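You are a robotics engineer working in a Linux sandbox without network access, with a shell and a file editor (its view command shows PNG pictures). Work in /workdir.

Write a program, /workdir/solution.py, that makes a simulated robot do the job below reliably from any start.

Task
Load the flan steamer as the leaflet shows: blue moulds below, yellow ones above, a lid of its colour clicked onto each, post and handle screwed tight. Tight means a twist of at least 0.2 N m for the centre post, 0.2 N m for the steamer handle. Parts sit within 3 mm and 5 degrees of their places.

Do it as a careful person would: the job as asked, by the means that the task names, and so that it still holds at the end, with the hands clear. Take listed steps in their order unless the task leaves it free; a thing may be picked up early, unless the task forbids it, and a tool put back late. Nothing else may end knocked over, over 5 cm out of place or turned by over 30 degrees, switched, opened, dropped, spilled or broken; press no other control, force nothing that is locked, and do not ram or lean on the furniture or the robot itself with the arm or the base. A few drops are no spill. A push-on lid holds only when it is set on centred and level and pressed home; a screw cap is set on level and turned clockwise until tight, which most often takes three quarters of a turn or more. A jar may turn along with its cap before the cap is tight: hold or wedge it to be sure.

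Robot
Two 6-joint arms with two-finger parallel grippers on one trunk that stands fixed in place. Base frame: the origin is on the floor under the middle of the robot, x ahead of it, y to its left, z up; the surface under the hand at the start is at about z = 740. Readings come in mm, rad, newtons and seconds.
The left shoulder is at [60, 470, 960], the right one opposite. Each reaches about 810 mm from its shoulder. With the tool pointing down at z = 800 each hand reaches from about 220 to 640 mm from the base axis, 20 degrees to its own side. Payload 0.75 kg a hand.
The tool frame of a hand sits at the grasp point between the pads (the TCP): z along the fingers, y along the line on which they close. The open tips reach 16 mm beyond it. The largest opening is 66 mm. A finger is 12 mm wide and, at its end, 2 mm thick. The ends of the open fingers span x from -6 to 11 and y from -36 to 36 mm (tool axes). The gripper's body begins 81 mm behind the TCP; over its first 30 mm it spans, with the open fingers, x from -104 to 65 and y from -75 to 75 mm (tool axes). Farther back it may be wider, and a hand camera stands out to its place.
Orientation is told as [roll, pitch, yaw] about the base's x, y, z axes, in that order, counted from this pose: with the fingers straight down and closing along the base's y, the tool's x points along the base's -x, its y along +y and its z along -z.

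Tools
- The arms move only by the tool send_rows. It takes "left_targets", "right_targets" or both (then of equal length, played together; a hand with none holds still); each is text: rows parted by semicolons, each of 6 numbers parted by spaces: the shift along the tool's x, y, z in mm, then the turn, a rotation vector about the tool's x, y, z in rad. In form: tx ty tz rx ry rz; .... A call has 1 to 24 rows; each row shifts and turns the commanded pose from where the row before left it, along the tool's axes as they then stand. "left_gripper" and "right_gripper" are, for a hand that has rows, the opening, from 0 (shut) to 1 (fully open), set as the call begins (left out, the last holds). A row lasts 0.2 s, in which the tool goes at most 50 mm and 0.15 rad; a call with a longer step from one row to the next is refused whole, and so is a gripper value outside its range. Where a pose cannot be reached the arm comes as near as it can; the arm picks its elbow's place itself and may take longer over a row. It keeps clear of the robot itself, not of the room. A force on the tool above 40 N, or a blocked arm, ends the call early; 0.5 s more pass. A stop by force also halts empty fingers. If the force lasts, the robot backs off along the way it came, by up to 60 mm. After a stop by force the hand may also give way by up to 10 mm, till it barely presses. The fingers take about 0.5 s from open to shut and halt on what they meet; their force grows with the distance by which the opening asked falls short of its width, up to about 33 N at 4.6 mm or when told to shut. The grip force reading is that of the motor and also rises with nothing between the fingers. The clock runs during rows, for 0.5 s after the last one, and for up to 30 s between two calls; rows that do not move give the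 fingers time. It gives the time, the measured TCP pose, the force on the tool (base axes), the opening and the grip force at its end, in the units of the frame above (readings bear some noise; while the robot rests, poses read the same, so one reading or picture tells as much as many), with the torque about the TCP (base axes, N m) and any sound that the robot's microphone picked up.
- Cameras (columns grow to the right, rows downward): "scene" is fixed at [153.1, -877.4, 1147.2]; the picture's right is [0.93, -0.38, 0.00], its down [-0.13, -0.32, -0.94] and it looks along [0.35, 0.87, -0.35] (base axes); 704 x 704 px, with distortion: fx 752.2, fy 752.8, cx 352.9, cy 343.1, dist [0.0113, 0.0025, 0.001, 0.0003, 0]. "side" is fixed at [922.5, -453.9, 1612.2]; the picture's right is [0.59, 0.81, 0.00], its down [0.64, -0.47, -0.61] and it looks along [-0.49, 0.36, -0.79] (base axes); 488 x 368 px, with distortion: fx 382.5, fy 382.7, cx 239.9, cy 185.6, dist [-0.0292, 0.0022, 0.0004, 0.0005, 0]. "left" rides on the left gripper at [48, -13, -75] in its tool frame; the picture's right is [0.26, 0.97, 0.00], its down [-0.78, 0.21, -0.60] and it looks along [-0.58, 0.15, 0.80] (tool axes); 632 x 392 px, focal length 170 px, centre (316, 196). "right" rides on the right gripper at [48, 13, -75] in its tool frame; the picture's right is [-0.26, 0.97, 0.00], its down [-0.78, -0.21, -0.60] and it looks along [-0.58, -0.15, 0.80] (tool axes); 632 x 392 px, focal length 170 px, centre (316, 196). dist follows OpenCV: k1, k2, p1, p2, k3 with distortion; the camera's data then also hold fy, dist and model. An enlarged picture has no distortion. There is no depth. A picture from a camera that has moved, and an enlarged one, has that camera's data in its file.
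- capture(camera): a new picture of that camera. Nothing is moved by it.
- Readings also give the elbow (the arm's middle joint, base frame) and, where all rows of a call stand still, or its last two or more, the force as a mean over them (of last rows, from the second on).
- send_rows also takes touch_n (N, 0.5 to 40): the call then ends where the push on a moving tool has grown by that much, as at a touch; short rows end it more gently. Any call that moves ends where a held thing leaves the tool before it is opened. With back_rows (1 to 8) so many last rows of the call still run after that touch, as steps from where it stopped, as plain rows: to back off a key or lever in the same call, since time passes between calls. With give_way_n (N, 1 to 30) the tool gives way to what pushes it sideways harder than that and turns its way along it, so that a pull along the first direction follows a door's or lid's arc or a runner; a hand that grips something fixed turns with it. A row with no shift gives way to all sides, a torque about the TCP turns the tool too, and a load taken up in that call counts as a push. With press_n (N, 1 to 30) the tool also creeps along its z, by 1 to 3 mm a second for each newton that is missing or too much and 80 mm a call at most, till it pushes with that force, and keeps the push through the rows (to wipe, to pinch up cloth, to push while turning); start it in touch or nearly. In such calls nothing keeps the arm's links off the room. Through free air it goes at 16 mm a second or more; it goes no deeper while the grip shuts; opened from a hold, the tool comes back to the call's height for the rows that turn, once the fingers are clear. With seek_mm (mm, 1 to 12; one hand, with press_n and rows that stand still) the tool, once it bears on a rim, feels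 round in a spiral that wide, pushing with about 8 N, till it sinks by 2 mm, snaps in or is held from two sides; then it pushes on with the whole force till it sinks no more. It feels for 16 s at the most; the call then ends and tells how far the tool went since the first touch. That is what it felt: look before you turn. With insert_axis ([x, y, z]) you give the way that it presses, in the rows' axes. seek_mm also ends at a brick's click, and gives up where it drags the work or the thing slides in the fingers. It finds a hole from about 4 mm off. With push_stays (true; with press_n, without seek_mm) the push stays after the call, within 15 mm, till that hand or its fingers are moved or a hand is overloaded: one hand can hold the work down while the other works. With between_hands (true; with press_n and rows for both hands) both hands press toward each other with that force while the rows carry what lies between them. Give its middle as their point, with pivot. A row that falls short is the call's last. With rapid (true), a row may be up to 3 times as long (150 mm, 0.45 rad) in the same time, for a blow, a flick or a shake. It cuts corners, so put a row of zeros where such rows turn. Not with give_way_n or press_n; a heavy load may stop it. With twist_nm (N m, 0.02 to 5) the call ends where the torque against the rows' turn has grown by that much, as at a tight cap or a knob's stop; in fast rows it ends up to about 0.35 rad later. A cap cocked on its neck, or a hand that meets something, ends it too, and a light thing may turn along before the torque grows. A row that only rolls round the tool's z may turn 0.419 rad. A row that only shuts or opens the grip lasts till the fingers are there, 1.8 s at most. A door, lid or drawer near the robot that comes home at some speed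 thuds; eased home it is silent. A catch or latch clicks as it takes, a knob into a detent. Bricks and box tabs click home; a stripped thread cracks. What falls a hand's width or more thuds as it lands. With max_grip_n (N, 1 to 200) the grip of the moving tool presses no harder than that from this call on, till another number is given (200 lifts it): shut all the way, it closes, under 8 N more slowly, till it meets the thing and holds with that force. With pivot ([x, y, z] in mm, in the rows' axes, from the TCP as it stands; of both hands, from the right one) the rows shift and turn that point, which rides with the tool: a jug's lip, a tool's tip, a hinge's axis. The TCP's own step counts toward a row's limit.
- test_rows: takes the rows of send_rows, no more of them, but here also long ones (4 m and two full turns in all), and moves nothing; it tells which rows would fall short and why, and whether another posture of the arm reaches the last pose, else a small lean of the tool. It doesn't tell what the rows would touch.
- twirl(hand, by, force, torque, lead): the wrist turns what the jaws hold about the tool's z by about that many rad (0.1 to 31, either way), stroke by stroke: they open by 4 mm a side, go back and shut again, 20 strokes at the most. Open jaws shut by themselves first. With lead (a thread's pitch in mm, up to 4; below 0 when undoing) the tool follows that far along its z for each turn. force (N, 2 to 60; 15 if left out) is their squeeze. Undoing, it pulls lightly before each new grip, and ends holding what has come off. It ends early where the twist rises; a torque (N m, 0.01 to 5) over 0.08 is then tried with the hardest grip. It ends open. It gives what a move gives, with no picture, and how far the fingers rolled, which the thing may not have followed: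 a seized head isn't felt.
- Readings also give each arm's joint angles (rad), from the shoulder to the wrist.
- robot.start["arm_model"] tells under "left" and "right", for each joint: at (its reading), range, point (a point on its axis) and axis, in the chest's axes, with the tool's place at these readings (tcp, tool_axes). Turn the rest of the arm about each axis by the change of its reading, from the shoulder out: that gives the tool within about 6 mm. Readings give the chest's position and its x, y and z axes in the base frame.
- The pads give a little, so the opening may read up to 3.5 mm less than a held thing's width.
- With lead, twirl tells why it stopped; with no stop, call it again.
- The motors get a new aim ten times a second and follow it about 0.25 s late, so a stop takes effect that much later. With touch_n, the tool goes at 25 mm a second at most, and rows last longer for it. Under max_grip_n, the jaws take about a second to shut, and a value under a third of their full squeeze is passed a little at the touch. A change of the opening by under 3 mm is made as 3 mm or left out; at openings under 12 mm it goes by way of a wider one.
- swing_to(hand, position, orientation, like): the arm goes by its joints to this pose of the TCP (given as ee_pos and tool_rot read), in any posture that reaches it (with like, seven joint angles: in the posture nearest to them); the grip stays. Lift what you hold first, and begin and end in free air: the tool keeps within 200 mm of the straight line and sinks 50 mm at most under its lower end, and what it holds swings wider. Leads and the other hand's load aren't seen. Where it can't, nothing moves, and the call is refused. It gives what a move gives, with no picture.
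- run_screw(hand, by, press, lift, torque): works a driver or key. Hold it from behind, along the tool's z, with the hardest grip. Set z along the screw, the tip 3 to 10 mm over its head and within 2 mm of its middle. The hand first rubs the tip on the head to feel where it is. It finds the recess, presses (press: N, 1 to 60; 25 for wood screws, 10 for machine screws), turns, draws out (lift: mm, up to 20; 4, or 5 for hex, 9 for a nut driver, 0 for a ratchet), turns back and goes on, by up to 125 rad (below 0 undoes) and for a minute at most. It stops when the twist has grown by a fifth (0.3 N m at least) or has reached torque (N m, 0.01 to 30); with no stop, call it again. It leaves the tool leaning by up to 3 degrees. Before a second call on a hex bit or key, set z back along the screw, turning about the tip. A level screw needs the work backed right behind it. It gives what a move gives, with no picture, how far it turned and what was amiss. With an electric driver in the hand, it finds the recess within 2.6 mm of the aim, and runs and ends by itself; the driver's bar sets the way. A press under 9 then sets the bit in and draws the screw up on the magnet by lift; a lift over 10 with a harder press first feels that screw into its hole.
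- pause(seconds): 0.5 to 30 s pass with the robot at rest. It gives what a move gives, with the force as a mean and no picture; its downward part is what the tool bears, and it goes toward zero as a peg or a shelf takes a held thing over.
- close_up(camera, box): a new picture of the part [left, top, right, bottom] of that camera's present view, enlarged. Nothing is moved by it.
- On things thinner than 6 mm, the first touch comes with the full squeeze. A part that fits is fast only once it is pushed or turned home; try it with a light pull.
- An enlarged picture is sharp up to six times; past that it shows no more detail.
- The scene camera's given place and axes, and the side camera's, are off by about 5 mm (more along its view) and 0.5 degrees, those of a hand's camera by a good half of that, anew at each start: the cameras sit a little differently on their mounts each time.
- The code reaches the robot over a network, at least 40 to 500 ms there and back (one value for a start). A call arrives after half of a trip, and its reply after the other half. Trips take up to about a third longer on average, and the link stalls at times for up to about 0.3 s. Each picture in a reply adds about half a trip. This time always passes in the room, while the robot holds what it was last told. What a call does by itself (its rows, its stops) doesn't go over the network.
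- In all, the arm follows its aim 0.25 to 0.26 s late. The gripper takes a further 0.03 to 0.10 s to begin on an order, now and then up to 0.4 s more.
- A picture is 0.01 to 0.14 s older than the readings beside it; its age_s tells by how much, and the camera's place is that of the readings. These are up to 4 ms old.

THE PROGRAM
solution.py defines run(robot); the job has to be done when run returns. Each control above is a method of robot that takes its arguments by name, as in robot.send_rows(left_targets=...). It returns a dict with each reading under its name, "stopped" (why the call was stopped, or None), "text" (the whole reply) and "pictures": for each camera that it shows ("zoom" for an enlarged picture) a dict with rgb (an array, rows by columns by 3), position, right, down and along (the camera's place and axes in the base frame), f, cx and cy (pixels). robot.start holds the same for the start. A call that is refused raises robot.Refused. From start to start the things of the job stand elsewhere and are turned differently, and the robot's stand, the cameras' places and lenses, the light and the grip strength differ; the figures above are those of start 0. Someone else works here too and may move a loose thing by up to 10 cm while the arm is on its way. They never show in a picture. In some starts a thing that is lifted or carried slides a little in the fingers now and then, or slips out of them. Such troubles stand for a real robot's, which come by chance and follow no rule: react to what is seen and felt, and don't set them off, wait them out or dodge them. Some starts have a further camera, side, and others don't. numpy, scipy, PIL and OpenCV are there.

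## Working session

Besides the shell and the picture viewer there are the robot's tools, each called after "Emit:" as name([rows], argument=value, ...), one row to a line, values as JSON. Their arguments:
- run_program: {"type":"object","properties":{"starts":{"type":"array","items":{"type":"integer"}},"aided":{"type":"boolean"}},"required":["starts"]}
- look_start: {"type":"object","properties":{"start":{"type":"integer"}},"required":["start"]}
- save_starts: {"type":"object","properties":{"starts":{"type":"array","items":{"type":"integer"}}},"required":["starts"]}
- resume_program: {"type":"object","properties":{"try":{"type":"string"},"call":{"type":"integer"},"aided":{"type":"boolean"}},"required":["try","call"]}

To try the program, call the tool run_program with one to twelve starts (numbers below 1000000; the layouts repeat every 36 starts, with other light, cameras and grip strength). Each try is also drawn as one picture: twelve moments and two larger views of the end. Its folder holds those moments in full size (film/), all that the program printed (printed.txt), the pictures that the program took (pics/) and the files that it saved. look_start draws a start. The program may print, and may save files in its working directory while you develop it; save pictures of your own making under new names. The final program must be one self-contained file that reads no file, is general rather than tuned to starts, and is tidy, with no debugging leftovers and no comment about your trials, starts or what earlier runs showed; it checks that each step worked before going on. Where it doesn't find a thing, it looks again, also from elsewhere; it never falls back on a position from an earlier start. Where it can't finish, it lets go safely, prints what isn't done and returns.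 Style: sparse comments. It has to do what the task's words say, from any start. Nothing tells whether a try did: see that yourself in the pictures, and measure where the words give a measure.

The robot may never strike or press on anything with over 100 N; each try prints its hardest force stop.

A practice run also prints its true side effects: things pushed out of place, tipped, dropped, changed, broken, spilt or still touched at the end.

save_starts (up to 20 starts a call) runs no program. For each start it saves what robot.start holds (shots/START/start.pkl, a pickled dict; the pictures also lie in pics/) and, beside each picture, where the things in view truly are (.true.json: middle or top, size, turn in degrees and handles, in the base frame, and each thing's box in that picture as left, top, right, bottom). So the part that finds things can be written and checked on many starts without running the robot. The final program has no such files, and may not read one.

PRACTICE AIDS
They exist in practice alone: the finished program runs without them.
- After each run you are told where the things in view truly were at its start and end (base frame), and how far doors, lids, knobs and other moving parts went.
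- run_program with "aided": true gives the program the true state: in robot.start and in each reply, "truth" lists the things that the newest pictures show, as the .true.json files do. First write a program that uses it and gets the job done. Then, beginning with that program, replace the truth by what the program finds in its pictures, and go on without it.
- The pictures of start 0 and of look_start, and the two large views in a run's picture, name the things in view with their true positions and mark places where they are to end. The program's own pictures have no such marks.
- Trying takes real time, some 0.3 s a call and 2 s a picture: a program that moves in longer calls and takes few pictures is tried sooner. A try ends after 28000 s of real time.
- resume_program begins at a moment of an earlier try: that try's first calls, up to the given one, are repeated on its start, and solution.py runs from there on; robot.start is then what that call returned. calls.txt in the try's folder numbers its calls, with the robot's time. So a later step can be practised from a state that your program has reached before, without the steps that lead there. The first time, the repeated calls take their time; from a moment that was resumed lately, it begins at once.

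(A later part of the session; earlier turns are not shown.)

```bash
cd /workdir/dev && wc -l *.py && cat p1_vision.py
```

```text
    14 an3.py
    54 an3b.py
    12 an4.py
     5 b1.py
    19 b2.py
    30 base0.py
    10 build.py
    36 bundle.py
    10 d_.py
    14 dbg.py
    44 dry.py
    18 e1.py
    30 e2.py
    18 e3.py
    27 e4.py
    19 e5.py
     9 ed.py
    41 f1.py
    42 f2.py
    26 full.py
    30 geo1.py
    37 geo2.py
    28 geo3.py
    20 geo4.py
    39 geo5.py
    27 geo5b.py
    11 hb.py
   115 hooks.py
    26 kin.py
    13 layouts.py
    14 mont.py
   142 old_p3.py
   400 p1_vision.py
   316 p2_arm.py
   415 p3_task.py
   354 p3_v1.py
   542 p4_job.py
    17 play.py
    17 plot.py
     8 s1.py
    23 t1.py
    18 t2.py
    17 t3.py
    25 t4.py
    20 t5.py
     9 t6.py
    67 x1.py
    19 x2.py
    29 x3.py
    20 x4.py
    25 x5.py
    17 x6.py
    22 x7.py
    40 xlib.py
  3400 total
"""Loads the flan steamer: racks, moulds, lids, centre post and handle. Lengths in mm, angles in rad."""
from itertools import chain

import cv2
import numpy as np
from numpy.linalg import inv

UP = np.array([0.0, 0.0, 1.0])
TABLE = 740.0
DEG = np.pi / 180


# ---------------------------------------------------------------- geometry

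def rot(vector):
    return cv2.Rodrigues(np.asarray(vector, float))[0]


def rotvec(R):
    skew = np.array([R[2, 1] - R[1, 2], R[0, 2] - R[2, 0], R[1, 0] - R[0, 1]]) / 2
    sine, cosine = np.linalg.norm(skew), (np.trace(R) - 1) / 2
    if sine < 1e-6:
        return skew if cosine > 0 else cv2.Rodrigues(np.ascontiguousarray(R))[0].ravel()
    return skew / sine * np.arctan2(sine, cosine)


def frame(position=(0, 0, 0), R=np.eye(3)):
    T = np.eye(4)
    T[:3, :3], T[:3, 3] = R, position
    return T


def upright(position, yaw=0.0):
    return frame(position, rot([0, 0, yaw]))


def apply(T, points):
    return np.asarray(points, float) @ T[:3, :3].T + T[:3, 3]


def nudged(T, step):
    return frame(T[:3, 3] + step[:3], rot(step[3:]) @ T[:3, :3])


def difference(A, B):
    return np.r_[A[:3, 3] - B[:3, 3], rotvec(A[:3, :3] @ B[:3, :3].T)]


def raised(T, height):
    return frame(T[:3, 3] + height * UP, T[:3, :3])


def orthonormal(M):
    u, _, v = np.linalg.svd(np.asarray(M, float))
    return u @ v


def polar(radius, angle, z=0.0):
    return np.array([radius * np.cos(angle), radius * np.sin(angle), z])


def wrap(angle, period=2 * np.pi):
    return (angle + period / 2) % period - period / 2


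def yaw_of(T):
    return np.arctan2(T[1, 0] - T[0, 1], T[0, 0] + T[1, 1])


def lean_of(T):
    return np.arccos(np.clip(T[2, 2], -1, 1))


def apart(a, b):
    return float(np.hypot(a[0] - b[0], a[1] - b[1]))


# ---------------------------------------------------------------- shapes of the parts

# Look of each material: log(R/G), log(B/G), and darkness.
LOOKS = {"table": (0.33, -0.30, 0), "blue": (-0.62, 0.55, 0), "yellow": (0.22, -1.35, 0), "red": (0.95, -0.1, 0),
         "cream": (0.07, -0.12, 0), "steel": (0.04, -0.05, 0), "dark": (0.03, -0.03, -1.1),
         "cocoa": (0.32, -0.28, 0), "custard": (0.11, -0.45, 0), "mirror": (0.2, -0.2, 0)}
MATERIALS = list(LOOKS)
LOOK = np.array(list(LOOKS.values()))
MIRROR = MATERIALS.index("mirror")


class Shape:
    """Turned solids; a profile lists r, z, material, r, z, material, ..., r, z."""

    def __init__(self, *profiles):
        faces = []
        for centre, p in profiles:
            faces += [(*centre[:2], p[i], p[i + 1], p[i + 3], p[i + 4], MATERIALS.index(p[i + 2]))
                      for i in range(0, len(p) - 2, 3)]
        self.faces = np.array(faces, float)
        circles = np.unique(np.r_[self.faces[:, [0, 1, 2, 3]], self.faces[:, [0, 1, 4, 5]]], axis=0)
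        self.circles = circles[circles[:, 2] > 0]
        self.radius = (np.hypot(self.circles[:, 0], self.circles[:, 1]) + self.circles[:, 2]).max()
        self.height = self.faces[:, [3, 5]].max()
        self.outline = np.array([polar(r, a, z) for x, y, r, z in self.circles if x == y == 0
                                 for a in np.linspace(0, 2 * np.pi, 24 if r > 40 else 12, endpoint=False)])

    def cast(self, eye, rays):
        """Distance to the first face that each ray meets, and its material."""
        cx, cy, r0, z0, r1, z1, material = self.faces.T
        dx, dy, dz = rays.T[:, :, None]
        ox, oy, flat = eye[0] - cx, eye[1] - cy, z0 == z1
        slope = (r1 - r0) / np.where(flat, 1, z1 - z0)
        re = r0 + slope * (eye[2] - z0)
        with np.errstate(all="ignore"):
            a = dx * dx + dy * dy - (slope * dz) ** 2
            b = ox * dx + oy * dy - re * slope * dz
            root = np.sqrt(b * b - a * (ox * ox + oy * oy - re * re))
            t = (z0 - eye[2]) / dz
            r = np.hypot(ox + t * dx, oy + t * dy)
            best = np.where(flat & (t > 0) & ((r - r0) * (r - r1) <= 0), t, np.inf)
            for t in ((-b - root) / a, (-b + root) / a):
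                z = eye[2] + t * dz
                best = np.where(~flat & (t > 0) & ((z - z0) * (z - z1) <= 0) & (t < best), t, best)
        return best.min(1), material[best.argmin(1)].astype(int)

    def contours(self, eye, spacing):
        """Points and tangents on all circles and on the outlines of all cones."""
        points, tangents = [], []
        for cx, cy, r, z in self.circles:
            a = np.linspace(0, 2 * np.pi, int(np.clip(2 * np.pi * r / spacing, 10, 130)), endpoint=False)
            points.append(np.c_[cx + r * np.cos(a), cy + r * np.sin(a), np.full(len(a), z)])
            tangents.append(np.c_[-np.sin(a), np.cos(a), 0 * a])
        for cx, cy, r0, z0, r1, z1, _ in self.faces:
            if z1 - z0 < 2 * spacing:
                continue
            cosine = (r0 + (r1 - r0) / (z1 - z0) * (eye[2] - z0)) / max(apart(eye, (cx, cy)), 1e-6)
            if abs(cosine) < 1:
                for a in np.arctan2(eye[1] - cy, eye[0] - cx) + np.arccos(cosine) * np.array([-1, 1]):
                    low, high = polar(r0, a, z0) + [cx, cy, 0], polar(r1, a, z1) + [cx, cy, 0]
                    n = int((z1 - z0) / spacing)
                    points.append(low + (np.arange(n)[:, None] + 0.5) / n * (high - low))
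                    tangents.append(np.tile((high - low) / np.linalg.norm(high - low), (n, 1)))
        return np.concatenate(points), np.concatenate(tangents)


AXIS = (0, 0)
RING_RADIUS, PLATE, HUB = 54.0, 3.0, 20.0
BOSS, POST_HEAD, STUD, MOULD_HEIGHT = 18.0, 68.0, 31.0, 45.0
RINGS = [polar(RING_RADIUS, a * DEG, PLATE) for a in (0, 120, 240)]
HOLES = [polar(r, (a + b) * DEG, PLATE) for a in (60, 180, 300)
         for r, b in ((35, 0), (52, 0), (69, 0), (69, 13), (69, -13))]
PAN = Shape((AXIS, (88, 0, "red", 97, 6, "red", 97, 23, "red", 96, 24, "red", 91.7, 24, "red", 91, 6, "cream",
                    24, 6, "mirror", 22, BOSS, "steel", 4, BOSS, "mirror", 4, 47.8, "mirror", 3, 49, "steel", 0, 49)))
RACK = Shape((AXIS, (82, 0.8, "mirror", 82, PLATE, "steel", 11, PLATE, "steel", 11, HUB, "steel", 0, HUB)),
             *[(c, (27.8, PLATE, "steel", 27.8, 9.5, "steel", 25, 9.5, "steel", 24.3, PLATE)) for c in RINGS],
             *[(c, (3.9, PLATE + 0.05, "dark", 0, PLATE + 0.05)) for c in HOLES])
MOULDS = {colour: Shape((AXIS, (0, 0, colour, 21, 0, colour, 22.6, 2, colour, 27.6, 42.4, "mirror", 28, 42.4, "mirror",
                                28, MOULD_HEIGHT, "steel", 26.4, MOULD_HEIGHT, filling, 25.5, 36, filling, 0, 36)))
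          for colour, filling in (("blue", "cocoa"), ("yellow", "custard"))}
LIDS = {colour: Shape((AXIS, (0, 0, colour, 31.3, 0, colour, 31.3, 5.8, colour, 30.4, 8.6, colour, 7, 10.5, "dark",
                              8.5, 22.5, "dark", 6.6, 24.9, "dark", 0, 24.9))) for colour in ("blue", "yellow")}
POST = Shape((AXIS, (9, 0, "mirror", 9, 51, "mirror", 15, 52.5, "mirror", 15, 67, "steel", 14.2, POST_HEAD, "steel",
                     4, POST_HEAD, "mirror", 4, 97.8, "mirror", 3, 99, "steel", 0, 99)))
HANDLE = Shape((AXIS, (9, 0, "mirror", 9, 49.5, "dark", 9.5, 49.5, "dark", 17.9, 56.3, "dark", 17.9, 70, "dark",
                       12.4, 75, "dark", 0, 76)))
STAND = Shape(*[((x, 0), (30, 0, "table", 30, 14, "table", 4, 14, "mirror", 4, 28, "steel", 0, 28)) for x in (0, 81)])


# ---------------------------------------------------------------- pictures

WORK_AREA = np.array([[255, -520], [820, 760]])
HUES = {"red": lambda red, blue, light: (red + blue > 0.25) & (red > 0.4),
        "blue": lambda red, blue, light: red - blue < -0.02,
        "yellow": lambda red, blue, light: red + blue < -0.17,
        "grey": lambda red, blue, light: (np.abs(red - blue - 0.15) < 0.17) & (light > -0.45),
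        "dark": lambda red, blue, light: (np.abs(red - blue - 0.25) < 0.3) & (light < -0.45),
        "wood": lambda red, blue, light: np.hypot(red - 0.33, blue + 0.3) < 0.17,
        "pine": lambda red, blue, light: (red + blue < -0.05) & (red - blue > 0.45) & (light > 0)}


class View:
    """One picture with its camera's pose; `hidden` are convex clouds of points that block it."""

    def __init__(self, picture, pose, hidden=()):
        self.pose, self.f = pose, picture["f"]
        self.centre = np.array([picture["cx"], picture["cy"]])
        self.rgb = cv2.GaussianBlur(np.asarray(picture["rgb"], np.float32), (0, 0), 0.6)
        log = np.log(cv2.GaussianBlur(self.rgb, (0, 0), 0.6) + 12)
        self.look = np.dstack([log[..., 0] - log[..., 1], log[..., 2] - log[..., 1], log.max(2)])
        self.size, self.plain = np.array(self.rgb.shape[1::-1]), None
        self.free = np.ones(self.rgb.shape[:2], np.uint8)
        for cloud in hidden:
            cv2.fillConvexPoly(self.free, cv2.convexHull(self.project(cloud).astype(np.int32)), 0)
        self.free = cv2.erode(self.free, np.ones((9, 9), np.uint8), borderValue=0)

    def project(self, points):
        local = apply(inv(self.pose), points)
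        return local[:, :2] / np.maximum(local[:, 2:], 3) * self.f + self.centre

    def rays(self, uv):
        rays = np.c_[(uv - self.centre) / self.f, np.ones(len(uv))] @ self.pose[:3, :3].T
        return rays / np.linalg.norm(rays, axis=1)[:, None]

    def sees(self, points):
        uv = np.clip(self.project(points), 0, self.size - 1).round().astype(int)
        return (self.free[uv[:, 1], uv[:, 0]] > 0) & (apply(inv(self.pose), points)[:, 2] > 15)

    def scale(self, point):
        """Pixels per mm at a point."""
        return self.f / np.linalg.norm(point - self.pose[:3, 3])

    def sample(self, image, points):
        uv = np.clip(self.project(points), 0, self.size - 1).round().astype(int)
        return image[uv[:, 1], uv[:, 0]] * self.sees(points)

    def tinted(self, hue):
        """Which pixels have this hue, with the table's wood as the measure of light and colour cast."""
        if self.plain is None:
            points = np.c_[np.mgrid[280:680:8, -440:640:8].reshape(2, -1).T, np.full(50 * 135, TABLE)]
            uv = self.project(points[self.sees(points)]).round().astype(int)
            wood = self.look[uv[:, 1], uv[:, 0]]
            wood = wood[np.abs(wood[:, :2] - LOOK[0, :2]).max(1) < 0.2]
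            cast = np.median(wood, axis=0) - LOOK[0] if len(wood) > 20 else [0, 0, np.median(self.look[..., 2])]
            self.plain = np.moveaxis(self.look - cast, 2, 0)
        return HUES[hue](*self.plain)

    def blobs(self, hue, radii, height, known):
        """Middles of rings or discs of the hue at this height, other than the known clouds; best first."""
        mask = self.tinted(hue).astype(np.float32)
        for cloud in known:
            if self.sees(cloud).any():
                cv2.fillConvexPoly(mask, cv2.convexHull(self.project(cloud).astype(np.int32)), 0)
        (x0, y0), (x1, y1) = WORK_AREA + [[-120], [120]]
        cells = np.mgrid[x0:x1:3, y0:y1:3]
        points = np.c_[cells.reshape(2, -1).T, np.full(cells[0].size, height)]
        plan = self.sample(mask, points).reshape(cells[0].shape).astype(np.float32)
        r = np.hypot(*np.mgrid[-135:136:3, -135:136:3])
        inside, outside = (r >= radii[0]) & (r <= radii[1]), (r > radii[1] + 8) & (r < radii[1] + 30)
        score = cv2.GaussianBlur(cv2.filter2D(plan, -1, inside / inside.sum() - outside / outside.sum()), (0, 0), 2)
        peaks = (score >= cv2.dilate(score, np.ones((int(radii[1] / 1.5) | 1,) * 2, np.uint8))) & (score > 0.08)
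        points = points[peaks.ravel()][np.argsort(-score[peaks])]
        return points[((points[:, :2] > WORK_AREA[0]) & (points[:, :2] < WORK_AREA[1])).all(1)]

    def cast(self, uv, bodies):
        rays = self.rays(uv)
        depth, material = np.full(len(uv), np.inf), np.zeros(len(uv), int)
        for shape, pose in bodies:
            eye, local = apply(inv(pose), self.pose[:3, 3]), rays @ pose[:3, :3]
            miss = np.linalg.norm(np.cross(local, [0, 0, shape.height / 2] - eye), axis=1)
            near = np.flatnonzero(miss < np.hypot(shape.radius, shape.height / 2))
            if len(near):
                d, m = shape.cast(eye, local[near])
                material[near] = np.where(d < depth[near], m, material[near])
                depth[near] = np.minimum(d, depth[near])
        return depth, material

    def edges(self, bodies, others=()):
        """The bodies' visible edges: points, normals in the picture, and the change of look across them."""
        points, tangents, eye = [], [], self.pose[:3, 3]
        for shape, pose in bodies:
            p, t = shape.contours(apply(inv(pose), eye), max(4 / self.scale(pose[:3, 3]), 1.2))
            points.append(apply(pose, p))
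            tangents.append(t @ pose[:3, :3].T)
        points, tangents = np.concatenate(points), np.concatenate(tangents)
        seen = self.sees(points)
        points, tangents = points[seen], tangents[seen]
        uv = self.project(points)
        normals = (self.project(points + 0.1 * tangents) - uv)[:, ::-1] * [1, -1]
        normals /= np.linalg.norm(normals, axis=1)[:, None] + 1e-9
        depth, material = self.cast(np.r_[uv + 0.35 * normals, uv - 0.35 * normals], [*bodies, *others])
        depth, (outer, inner) = depth.reshape(2, -1), material.reshape(2, -1)
        change = LOOK[outer] - LOOK[inner]
        faint = np.linalg.norm(change, axis=1) < 0.3
        change[faint] = 0
        keep = (np.abs(depth.min(0) - np.linalg.norm(points - eye, axis=1)) < 2 + 4 / self.scale(bodies[0][1][:3, 3]))
        keep &= (outer != inner) & (~faint | (outer == MIRROR) | (inner == MIRROR))
        return points[keep], normals[keep], change[keep]

    def across(self, image, uv, normals, offsets):
        at = (uv[:, None] + normals[:, None] * offsets[..., None]).astype(np.float32)
        return cv2.remap(image, at[..., 0], at[..., 1], cv2.INTER_LINEAR, borderMode=cv2.BORDER_REPLICATE)

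    def responses(self, uv, normals, change, reach):
        """How well the picture matches each edge at whole pixels from -reach to reach; 1 is as expected."""
        look = self.across(self.look, uv, normals, np.arange(-reach - 1.5, reach + 2))
        step = look[:, 3:] - look[:, :-3]
        strength = (change ** 2).sum(1)[:, None]
        signed = np.einsum("ntc,nc->nt", step, change) / np.maximum(strength, 1e-6)
        plain = np.linalg.norm(step, axis=2)
        return np.where(strength > 0, signed + 0.5 * np.tanh(plain / 0.5) * (signed > -0.1), np.tanh(plain / 0.4))

    def match(self, uv, normals, change, reach):
        """Offset of the best match along each normal, nan where there is none."""
        response = self.responses(uv, normals, change, reach + 1)
        mid, t = response[:, 1:-1], np.arange(-reach, reach + 1)
        peak = (mid >= response[:, :-2]) & (mid >= response[:, 2:]) & (mid > 0.25)
        score = peak * np.sqrt(np.clip(mid, 0, 1.5)) * np.exp(-(t / reach) ** 2)
        offsets = t[score.argmax(1)][:, None] + np.arange(-2, 2.1, 0.5)
        slope = (np.diff(self.across(self.rgb, uv, normals, offsets), axis=1) ** 2).sum(2) + 1e-3
        found = (slope * (offsets[:, 1:] - 0.25)).sum(1) / slope.sum(1)
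        return np.where(peak.any(1), found, np.nan)

    def jacobian(self, points, normals, centre):
        """Pixels along each normal per shift, and per turn about the centre."""
        local = apply(inv(self.pose), points)
        slope = np.c_[normals, -(normals * local[:, :2]).sum(1) / local[:, 2]] * (self.f / local[:, 2:])
        slope = slope @ self.pose[:3, :3].T
        return np.c_[slope, np.cross(points - centre, slope)]


class Fit:
    """Where a rigid group of bodies really stands in a view, starting from a guess of its pose.

    `spread` is how far the guess may be off (mm across, mm up, rad of lean, rad of yaw); `search` widens the
    first step by so many mm, `search_yaw` by so many rad."""

    def __init__(self, view, pose, parts, others=(), spread=(5, 3, 0.03, 0.03), search=0.0, search_yaw=0.0):
        self.view, self.pose, self.parts, self.others = view, pose, parts, others
        self.share, self.count, self.information = 0.0, 0, np.zeros((6, 6))
        self.prior = np.diag(1 / np.array(spread, float)[[0, 0, 1, 2, 2, 3]] ** 2)
        if search:
            self.search(search, search_yaw)
        if search > 15 or search_yaw:
            self.search(5, min(search_yaw, 0.05))
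        guess = self.pose
        for reaches in ((7, 5, 4), (2.5, 1.5), (1.0, 0.6, 0.6))[search <= 15:]:
            self.refine(guess, reaches)

    def edges(self):
        return self.view.edges([(shape, self.pose @ place) for shape, place in self.parts], self.others)

    def search(self, span, turn):
        points, normals, change = self.edges()
        if len(points) < 12:
            return
        some = np.unique(np.linspace(0, len(points) - 1, 260).astype(int))
        points, normals, change = points[some], normals[some], change[some]
        view, centre = self.view, self.pose[:3, 3]
        step = max(span / 16, 1.2 / view.scale(centre), 0.7)
        ticks = np.arange(-round(span / step), round(span / step) + 1) * step
        shifts = np.array([(x, y, 0) for x in ticks for y in ticks if np.hypot(x, y) <= span + step / 2])
        width = max(1.5, 0.75 * step * view.scale(centre))
        look = cv2.GaussianBlur(view.look, (0, 0), width / 2) if width > 1.6 else view.look
        strength, best = (change ** 2).sum(1), (-np.inf, None)
        for yaw in np.linspace(-turn, turn, 2 * int(np.ceil(turn / 0.035)) + 1):
            R = rot(self.pose[:3, 2] * yaw)
            moved = ((points - centre) @ R.T + centre + shifts[:, None]).reshape(-1, 3)
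            uv = view.project(moved).reshape(len(shifts), -1, 2)
            a, b = (cv2.remap(look, (uv + s * width * normals).astype(np.float32), None, cv2.INTER_LINEAR,
                              borderMode=cv2.BORDER_REPLICATE) for s in (1, -1))
            signed = np.clip(np.einsum("snc,nc->sn", a - b, change) / np.maximum(strength, 1e-6), -0.3, 0.8)
            score = np.where(strength > 0, signed, np.minimum(np.linalg.norm(a - b, axis=2), 0.3))
            score = (score * view.sees(moved).reshape(len(shifts), -1)).sum(1)
            if score.max() > best[0]:
                best = score.max(), frame(centre + shifts[score.argmax()], R @ self.pose[:3, :3])
        self.pose = best[1]

    def refine(self, guess, reaches):
        points, normals, change = self.edges()
        self.share, self.count = 0.0, len(points)
        if self.count < 12:
            return
        view, local = self.view, apply(inv(self.pose), points)
        scale = view.scale(points.mean(0))
        weight = np.where(change.any(1), 1, 0.4) * min(1, 40 / self.count) / 0.35 ** 2
        for reach in reaches:
            reach = int(np.clip(np.ceil(reach * scale), 2, 14))
            uv = view.project(apply(self.pose, local))
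            offsets = view.match(uv, normals, change, reach)
            found = ~np.isnan(offsets)
            targets = uv + np.nan_to_num(offsets)[:, None] * normals
            for softness in (reach / 2, reach / 3, max(reach / 5, 0.5)):
                points = apply(self.pose, local)
                error = ((targets - view.project(points)) * normals).sum(1)
                J = view.jacobian(points, normals, self.pose[:3, 3])
                w = weight * found / (1 + (error / softness) ** 2) ** 2
                self.information = J.T * w @ J
                step = np.linalg.solve(self.information + self.prior,
                                       J.T @ (w * error) - self.prior @ difference(self.pose, guess))
                self.pose = nudged(self.pose, step)
        self.share = float(np.average(found & (np.abs(error) < max(1.0, 0.3 * scale)), weights=weight))

    def mismatch(self):
        """The area in which blue or yellow is seen where it shouldn't be, or wood in its place, over the bodies' own."""
        view, bodies = self.view, [(shape, self.pose @ place) for shape, place in self.parts]
        uv = view.project(np.concatenate([apply(pose, shape.outline) for shape, pose in bodies]))
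        pad = 0.15 * np.ptp(uv, axis=0)
        uv = np.array(np.meshgrid(*np.linspace(uv.min(0) - pad, uv.max(0) + pad, 26).T)).reshape(2, -1).T
        u, v = np.clip(uv, 0, view.size - 1).astype(int).T
        material, free = np.array(MATERIALS)[view.cast(uv, [*bodies, *self.others])[1]], view.free[v, u] > 0
        wrong = (view.tinted("blue")[v, u] & (material != "blue")
                 | view.tinted("yellow")[v, u] & ~np.isin(material, ["yellow", "custard"])
                 | view.tinted("wood")[v, u] & np.isin(material, ["blue", "yellow"]))
        return (wrong & free).sum() / max((np.isfinite(view.cast(uv, bodies)[0]) & free).sum(), 1)

    def good(self, share=0.55, count=25):
        return self.share >= share and self.count >= count


def alone(shape):
    return [(shape, np.eye(4))]
```

```bash
cd /workdir/dev && cat p2_arm.py
```

```text
# ---------------------------------------------------------------- the arms

TIP = np.array([3.5, 0.0, 16.0])
FULL_WIDTH, WRIST, REACH = 66.0, 200.0, 592.0
JOINTS = [0, 1, 3, 4, 5, 6]
STIFFNESS = np.array([43, 250, 227, 10, 37, 10]) * 1e3
DOWN = np.diag([-1.0, 1.0, -1.0])


class Trouble(Exception):
    """A step went wrong and has to be taken again."""


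class Stopped(Trouble):
    """The robot ended a move by itself."""


def tool_axes(azimuth, tilt):
    """Fingers down, then tilted outward about the line on which they close."""
    return rot([0, 0, azimuth]) @ rot([0, -tilt, 0]) @ DOWN


def azimuth_of(hand):
    return np.arctan2(-hand[0, 1], hand[1, 1])


def finger(side, width, heights=(0, 45, 62)):
    return TIP + [(x, side * (width / 2 + y), -h) for h in heights for x in (-4.8 - 0.34 * h, 4.8 + 0.21 * h)
                  for y in (0.09 * h, 2.4 + 0.4 * h)]


def blinds(width):
    """The parts of the hand that its camera sees, as convex clouds."""
    root = ((17, -32), (24, -38), (28, -47), (28, -70), (-26, -70), (-22, -45))
    return [*(finger(side, width) for side in (1, -1)), block((-32, -76, -68), (20, 76, -68), 200),
            *(np.array([(x, side * (width / 2 + y), z) for x, z in root for y in (8, 27)]) for side in (1, -1))]


def block(low, high, step=16):
    axes = [np.linspace(a, b, int(np.ceil((b - a) / step)) + 1) for a, b in zip(low, high)]
    return np.array(np.meshgrid(*axes)).reshape(3, -1).T


HAND_BODY = np.r_[block((-32, -76, -102), (28, 76, -68)), block((28, -25, -92), (65, 25, -62)),
                  block((-110, -25, -138), (-32, 25, -88), 26), block((-33, -36, -230), (33, 36, -102), 33)]


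def hand_cloud(width):
    heights = np.arange(0, 80, 8)
    return np.r_[HAND_BODY, finger(1, width, heights), finger(-1, width, heights)]


def blend(A, B, part):
    return nudged(A, part * difference(B, A))


class Arm:
    """One arm. `hand` is its true pose, from the joint readings and their offsets as learnt from pictures."""

    def __init__(self, robot, name):
        self.robot, self.name, self.side = robot, name, 1 if name == "left" else -1
        start, model = robot.start, robot.start["arm_model"][name]
        chest = frame(start["chest position"], orthonormal(np.transpose(start["chest axes"])))
        self.home, self.limits = np.array(model["at"])[JOINTS], np.array(model["range"])[JOINTS]
        self.points = apply(chest, model["point"])[JOINTS]
        self.axes = np.array(model["axis"])[JOINTS] @ chest[:3, :3].T
        self.axes /= np.linalg.norm(self.axes, axis=1)[:, None]
        self.tool = chest @ frame(model["tcp"], orthonormal(np.transpose(model["tool_axes"])))
        self.shoulder = self.points[1]
        self.offsets, self.variance = np.zeros(6), np.diag(np.array([5, 12, 12, 50, 50, 40]) ** 2 * 1e-6)
        self.extra_lag, self.origin = np.zeros((2, 6)), np.zeros(3)
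        self.load, self.snapped = None, False
        self.take(start)
        self.aim = self.q.copy()
        s = self.side
        self.mount = frame((48.1, -12.85 * s, -75), orthonormal(
            [[0.2562 * s, -0.7758, -0.5767], [0.9666, 0.2057 * s, 0.1527 * s], [0, -0.5966, 0.8025]]))

    def take(self, reply):
        self.reply = reply
        self.q = np.array(reply[self.name + "_joint angles"])[JOINTS]
        self.width = reply[self.name + "_width"]
        self.snapped |= any(sound in str(reply.get("heard")) for sound in ("snap", "click"))
        record(self, reply)  #D
        return reply

    @property
    def hand(self):
        return self.fk(self.q + self.offsets)

    def chain(self, q):
        T, axes, points = np.eye(4), [], []
        for axis, point, angle in zip(self.axes, self.points, q - self.home):
            axes.append(T[:3, :3] @ axis)
            points.append(apply(T, point))
            R = rot(axis * angle)
            T = T @ frame(point - R @ point, R)
        return T @ self.tool, np.array(axes), np.array(points)

    def fk(self, q):
        return self.chain(q)[0]

    def jacobian(self, q, point):
        _, axes, points = self.chain(q)
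        return np.r_[np.cross(axes, point - points).T, axes.T]

    def ik(self, goal, q):
        """Joint readings at which the hand truly has this pose, or None."""
        q = q + self.offsets
        for _ in range(30):
            pose = self.fk(q)
            step = np.linalg.lstsq(self.jacobian(q, pose[:3, 3]), difference(goal, pose), rcond=None)[0]
            q = q + step / max(1, np.abs(step).max() / 0.3)
            if np.abs(step).max() < 1e-4:
                return q - self.offsets
        return None

    def allows(self, q, margin):
        """Whether the joints keep this share of their margins from the limits and from a straight or twisted wrist."""
        room = np.ptp(self.limits, axis=1) / 2 - margin * np.array([0.14, 0.025, 0.14, 0.14, 0.14, 0.14])
        return (q is not None and q[4] > 0.15 + 0.15 * margin and abs(q[3]) < 1.8 - 0.5 * margin
                and (np.abs(q - self.limits.mean(1)) < room).all())

    def stretch(self, goal):
        return np.linalg.norm(goal[:3, 3] - WRIST * goal[:3, 2] - self.shoulder)

    def posture(self, goal):
        bearing = self.bearing(goal[:3, 3] - WRIST * goal[:3, 2])
        guess = np.array([-self.side * bearing, 0.5, 1.3, 0, 1.2, self.side * wrap(azimuth_of(goal) - bearing)])
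        return self.ik(goal, guess)

    def reaches(self, goal, most=REACH):
        return self.stretch(goal) <= most and self.allows(self.posture(goal), 1)

    def forearm(self, hand):
        """Points under the forearm, taken as level."""
        wrist = hand[:3, 3] - WRIST * hand[:3, 2]
        return np.array([wrist - polar(back, self.bearing(wrist), 45) for back in range(0, 200, 30)])

    def shift(self, by):
        self.points, self.shoulder, self.origin = self.points + by, self.shoulder + by, self.origin + by
        self.tool = frame(by) @ self.tool

    def bearing(self, point):
        return np.arctan2(point[1] - self.shoulder[1], point[0] - self.shoulder[0])

    def calibrate(self, fit, height):
        """Learns the joints' offsets from a thing known to stand level at this height; gives the change of pose."""
        before, pose = self.hand, fit.pose
        H = self.jacobian(self.q + self.offsets, pose[:3, 3])[2:5]
        noise = np.linalg.inv(fit.information + fit.prior)[2:5, 2:5] * 4 + np.diag([2.0, 0.006, 0.006]) ** 2
        error = np.array([height - pose[2, 3], pose[1, 2], -pose[0, 2]])
        gain = self.variance @ H.T @ np.linalg.inv(H @ self.variance @ H.T + noise)
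        self.offsets = self.offsets + gain @ error
        self.variance = (np.eye(6) - gain @ H) @ self.variance + np.diag([0, 0.3, 0.3, 0.6, 0.6, 0.3]) ** 2 * 1e-6
        return self.hand @ inv(before)

    def find_mount(self, picture):
        """Corrects the camera's place on the hand by the outlines of the fingertips; tells if they were seen."""
        view, lines = View(picture, self.mount), []
        for side in (1, -1):
            corner = finger(side, self.width, (0, 34))
            for a, b, n in ((7, 3, 30), (2, 0, 12), (0, 4, 30)):
                along = np.linspace(0.1, 0.9, n)[:, None] * (corner[b] - corner[a])
                lines.append(np.c_[corner[a] + along, np.tile(side * (corner[a] - corner[b]), (n, 1))])
        points, tangents = np.hsplit(np.concatenate(lines), 2)
        normals = (view.project(points + 1e-3 * tangents) - view.project(points))[:, ::-1] * [1, -1]
        normals /= np.linalg.norm(normals, axis=1)[:, None]
        shifts, scale = block([-14] * 3, [14] * 3, 1.4), view.scale(TIP)
        uv = view.project((points[::3] + shifts[:, None]).reshape(-1, 3)).reshape(len(shifts), -1, 2)
        outside, inside = (cv2.remap(view.look[..., 2], (uv + s * scale * normals[::3]).astype(np.float32), None,
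                                     cv2.INTER_LINEAR, borderMode=cv2.BORDER_REPLICATE) for s in (1.4, -1.4))
        eye, prior = self.mount[:3, 3], np.diag(1 / np.array([6, 6, 6, 0.008, 0.008, 0.008]) ** 2)
        change = np.r_[shifts[np.minimum(outside - inside, 0.6).sum(1).argmax()], 0, 0, 0]
        for reach in (2.5, 1.5, 1, 1, 1):
            reach, moved = int(np.ceil(reach * scale)), apply(nudged(frame(eye), change), points - eye)
            offsets = view.match(view.project(moved), normals, np.tile(UP, (len(points), 1)), reach)
            weight = np.nan_to_num(2 / (1 + (2 * offsets / reach) ** 2) ** 2)
            J = view.jacobian(moved, normals, eye + change[:3])
            change += np.linalg.solve(J.T * weight @ J + prior, J.T @ np.nan_to_num(weight * offsets) - prior @ change)
        seen = np.mean(np.abs(offsets) < 0.4 * scale) > 0.65
        log("mount", self.name, change * [1, 1, 1, 57, 57, 57], np.mean(np.abs(offsets) < 0.4 * scale))  #D
        if seen:
            self.mount = frame(eye) @ inv(nudged(frame(eye), change)) @ self.mount
        return seen

    def view(self, points=None):
        """A picture of the hand's camera, enlarged to show the given points."""
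        camera, zoom = self.hand @ self.mount, 1
        lens = self.robot.start["pictures"][self.name]
        size = np.array(lens["rgb"].shape[1::-1])
        if points is not None:
            local = apply(inv(camera), points)
            uv = np.clip(local[:, :2] / np.maximum(local[:, 2:], 3) * lens["f"] + [lens["cx"], lens["cy"]], 0, size)
            zoom = min((size / (np.ptp(uv, axis=0) + 10)).min(), 5.5)
        if zoom > 1.2:
            half = size / zoom / 2
            middle = np.clip((uv.min(0) + uv.max(0)) / 2, half, size - half)
            box = [int(round(v)) for v in (*(middle - half), *(middle + half))]
            picture = self.robot.close_up(camera=self.name, box=box)["pictures"]["zoom"]
        else:
            picture = self.robot.capture(camera=self.name)["pictures"][self.name]
        return View(picture, camera, [apply(self.hand, cloud) for cloud in blinds(self.width)])

    def lag(self, q, rising):
        """How far each joint's command lies from the joint, as friction and weight hold it back."""
        lever = apart(self.chain(q)[2][4], self.shoulder)
        up, down = [4.5, -0.016 * lever, -2, 2.5, 3, 5], [-4.5, -0.07 * lever, -19, -2.5, -3, -5]
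        return np.where(rising, up, down) * 1e-3 + np.where(rising, self.extra_lag[1], self.extra_lag[0])

    def sync(self, q=None):
        """Sets the commanded pose outright, which rows then count from."""
        q = self.q if q is None else q
        aim = q + (self.lag(q, True) + self.lag(q, False)) / 2
        pose = frame(-self.origin) @ self.fk(aim)
        R = pose[:3, :3] @ DOWN
        angles = [np.arctan2(R[2, 1], R[2, 2]), -np.arcsin(R[2, 0]), np.arctan2(R[1, 0], R[0, 0])]
        reply = self.robot.swing_to(hand=self.name, position=pose[:3, 3].tolist(),
                                    orientation=[float(a) for a in angles], like=np.insert(q, 2, 0).tolist())
        self.aim = aim
        self.take(reply)

    def untwist(self):
        """Takes an arm that has got into a bad posture up into free air and swings it into an easy one."""
        for _ in range(int(max(TABLE + 300 - self.hand[2, 3], 0) / 40)):
            rows = "%.2f %.2f %.2f 0 0 0" % tuple(40 * UP @ self.hand[:3, :3])
            self.take(self.robot.send_rows(**{self.name + "_targets": rows}))
        bearing = self.bearing(self.hand[:3, 3])
        self.sync(self.posture(frame(self.shoulder + polar(400, bearing, 80), tool_axes(bearing, 0))))

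    def send(self, rows, width=None, **options):
        if width is not None:
            options[self.name + "_gripper"] = float(np.clip(width / FULL_WIDTH, 0, 1))
        options[self.name + "_targets"] = "; ".join(" ".join(f"{v:.5f}" for v in row) for row in rows)
        reply = self.take(self.robot.send_rows(**options))
        if reply["stopped"]:
            self.aim = self.q.copy()
        if self.load and self.width < 0.6 * self.load.kind.width:
            raise Trouble(f"the {self.load.kind.name} slipped out of the fingers")
        if reply["stopped"] and "torque" not in str(reply["stopped"]):
            raise Stopped(f"the {self.name} hand was {reply['stopped']}")
        if "out of reach" in reply["text"]:
            raise Stopped(f"the {self.name} hand fell short")
        return reply

    def grip(self, width, rows=1, **options):
        return self.send(np.zeros((rows, 6)), width, **options)

    def path(self, goals, pace):
        """Joint readings along straight lines through the goals, one for each row, or None."""
        path, pose = [self.q], self.hand
        for goal in goals:
            step = difference(goal, pose)
            n = int(np.ceil(max(np.linalg.norm(step[:3]) / pace, np.linalg.norm(step[3:]) / 0.14, 1)))
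            parts = [*np.arange(n + 1) / n]
            while len(parts) > 1:
                q = self.ik(blend(pose, goal, parts[1]), path[-1])
                if q is not None and np.abs(q - path[-1]).max() > 0.25 and parts[1] - parts[0] > 0.1 / n:
                    parts.insert(1, (parts[0] + parts[1]) / 2)
                elif self.allows(q, 0.1):
                    path, parts = [*path, q], parts[1:]
                else:
                    return None
            pose = goal
        return path[1:]

    def move(self, *goals, pace=40.0, focus=TIP, width=None, free=True, rest=1, **options):
        """Moves through the goals, placing the point `focus` of the hand as exactly as the joints allow."""
        path = self.path(goals, pace)
        if path is None:
            raise Trouble(f"the {self.name} hand can't reach {goals[-1][:3, 3].round()}")
        # The wrist's joints stick and slip, so small turns are left out and the others make up for them.
        idle = np.abs(np.array(path) - self.q).max(0) < [0, 0, 0, 0.01, 0.01, 0.015]
        for q in path:
            J = self.jacobian(q + self.offsets, apply(self.fk(q + self.offsets), focus))[:3]
            q[:3] += np.linalg.solve(J[:, :3], J @ (idle * (q - self.q)))
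            q[idle] = self.q[idle]
        at, first, rows, rising, moved = self.q.copy(), self.q, [], np.zeros(6, bool), np.zeros(6)
        for q in path:
            going = np.abs(q - at) > 0.0009
            moved = np.where(going & (rising != (q > at)), 0, moved) + going * np.abs(q - at)
            rising, at = np.where(going, q > at, rising), np.where(going, q, at)
            aim = np.where(going, q + self.lag(q, rising), self.aim)
            rows += self.rows(self.fk(self.aim), self.fk(aim))
            self.aim = aim
        rows += [np.zeros(6)] * rest
        for k in range(0, len(rows), 24):
            if self.send(rows[k:k + 24], width, **options)["stopped"]:
                return
        if free:
            miss = np.clip(at - self.q, -0.012, 0.012) * np.where(moved > 0.012, 0.35, 0.1 * (moved > 0))
            self.extra_lag += miss * np.where([~rising, rising], 1, 0.25)
        log("  move", self.name[0], len(rows), apply(self.hand, focus) - apply(goals[-1], focus), "dq", ((self.q - at) * 1e3).round(), "by", ((at - first) * 1e3).round(), "F", self.reply[self.name + "_wrist_force"], level=2)  #D

    def roll(self, angle, width=None, **options):
        """Turns the last joint alone; clockwise from above for a hand that points down."""
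        n = int(abs(angle) / 0.41) + 1
        self.aim = self.aim - [0, 0, 0, 0, 0, self.side * angle]
        self.send([[0, 0, 0, 0, 0, angle / n]] * n + [np.zeros(6)], width, **options)

    def push(self, force, focus=TIP, rows=3):
        """Bears on what the point `focus` of the hand touches with this force, by the joints' own springiness."""
        torque = force @ self.jacobian(self.q + self.offsets, apply(self.hand, focus))[:3]
        rising, falling = self.lag(self.q, True), self.lag(self.q, False)
        share = 0.5 + 0.5 * np.tanh(torque / STIFFNESS / 0.02)
        aim = self.q + share * rising + (1 - share) * falling + torque / STIFFNESS
        rows, self.aim = self.rows(self.fk(self.aim), self.fk(aim), rows), aim
        return self.send(rows)

    @staticmethod
    def rows(A, B, least=1):
        step = difference(B, A)
        n = max(int(max(np.linalg.norm(step[:3]) / 49.5, np.linalg.norm(step[3:]) / 0.148)) + 1, least)
        return [(step.reshape(2, 3) @ blend(A, B, k / n)[:3, :3]).ravel() / n for k in range(n)]
```

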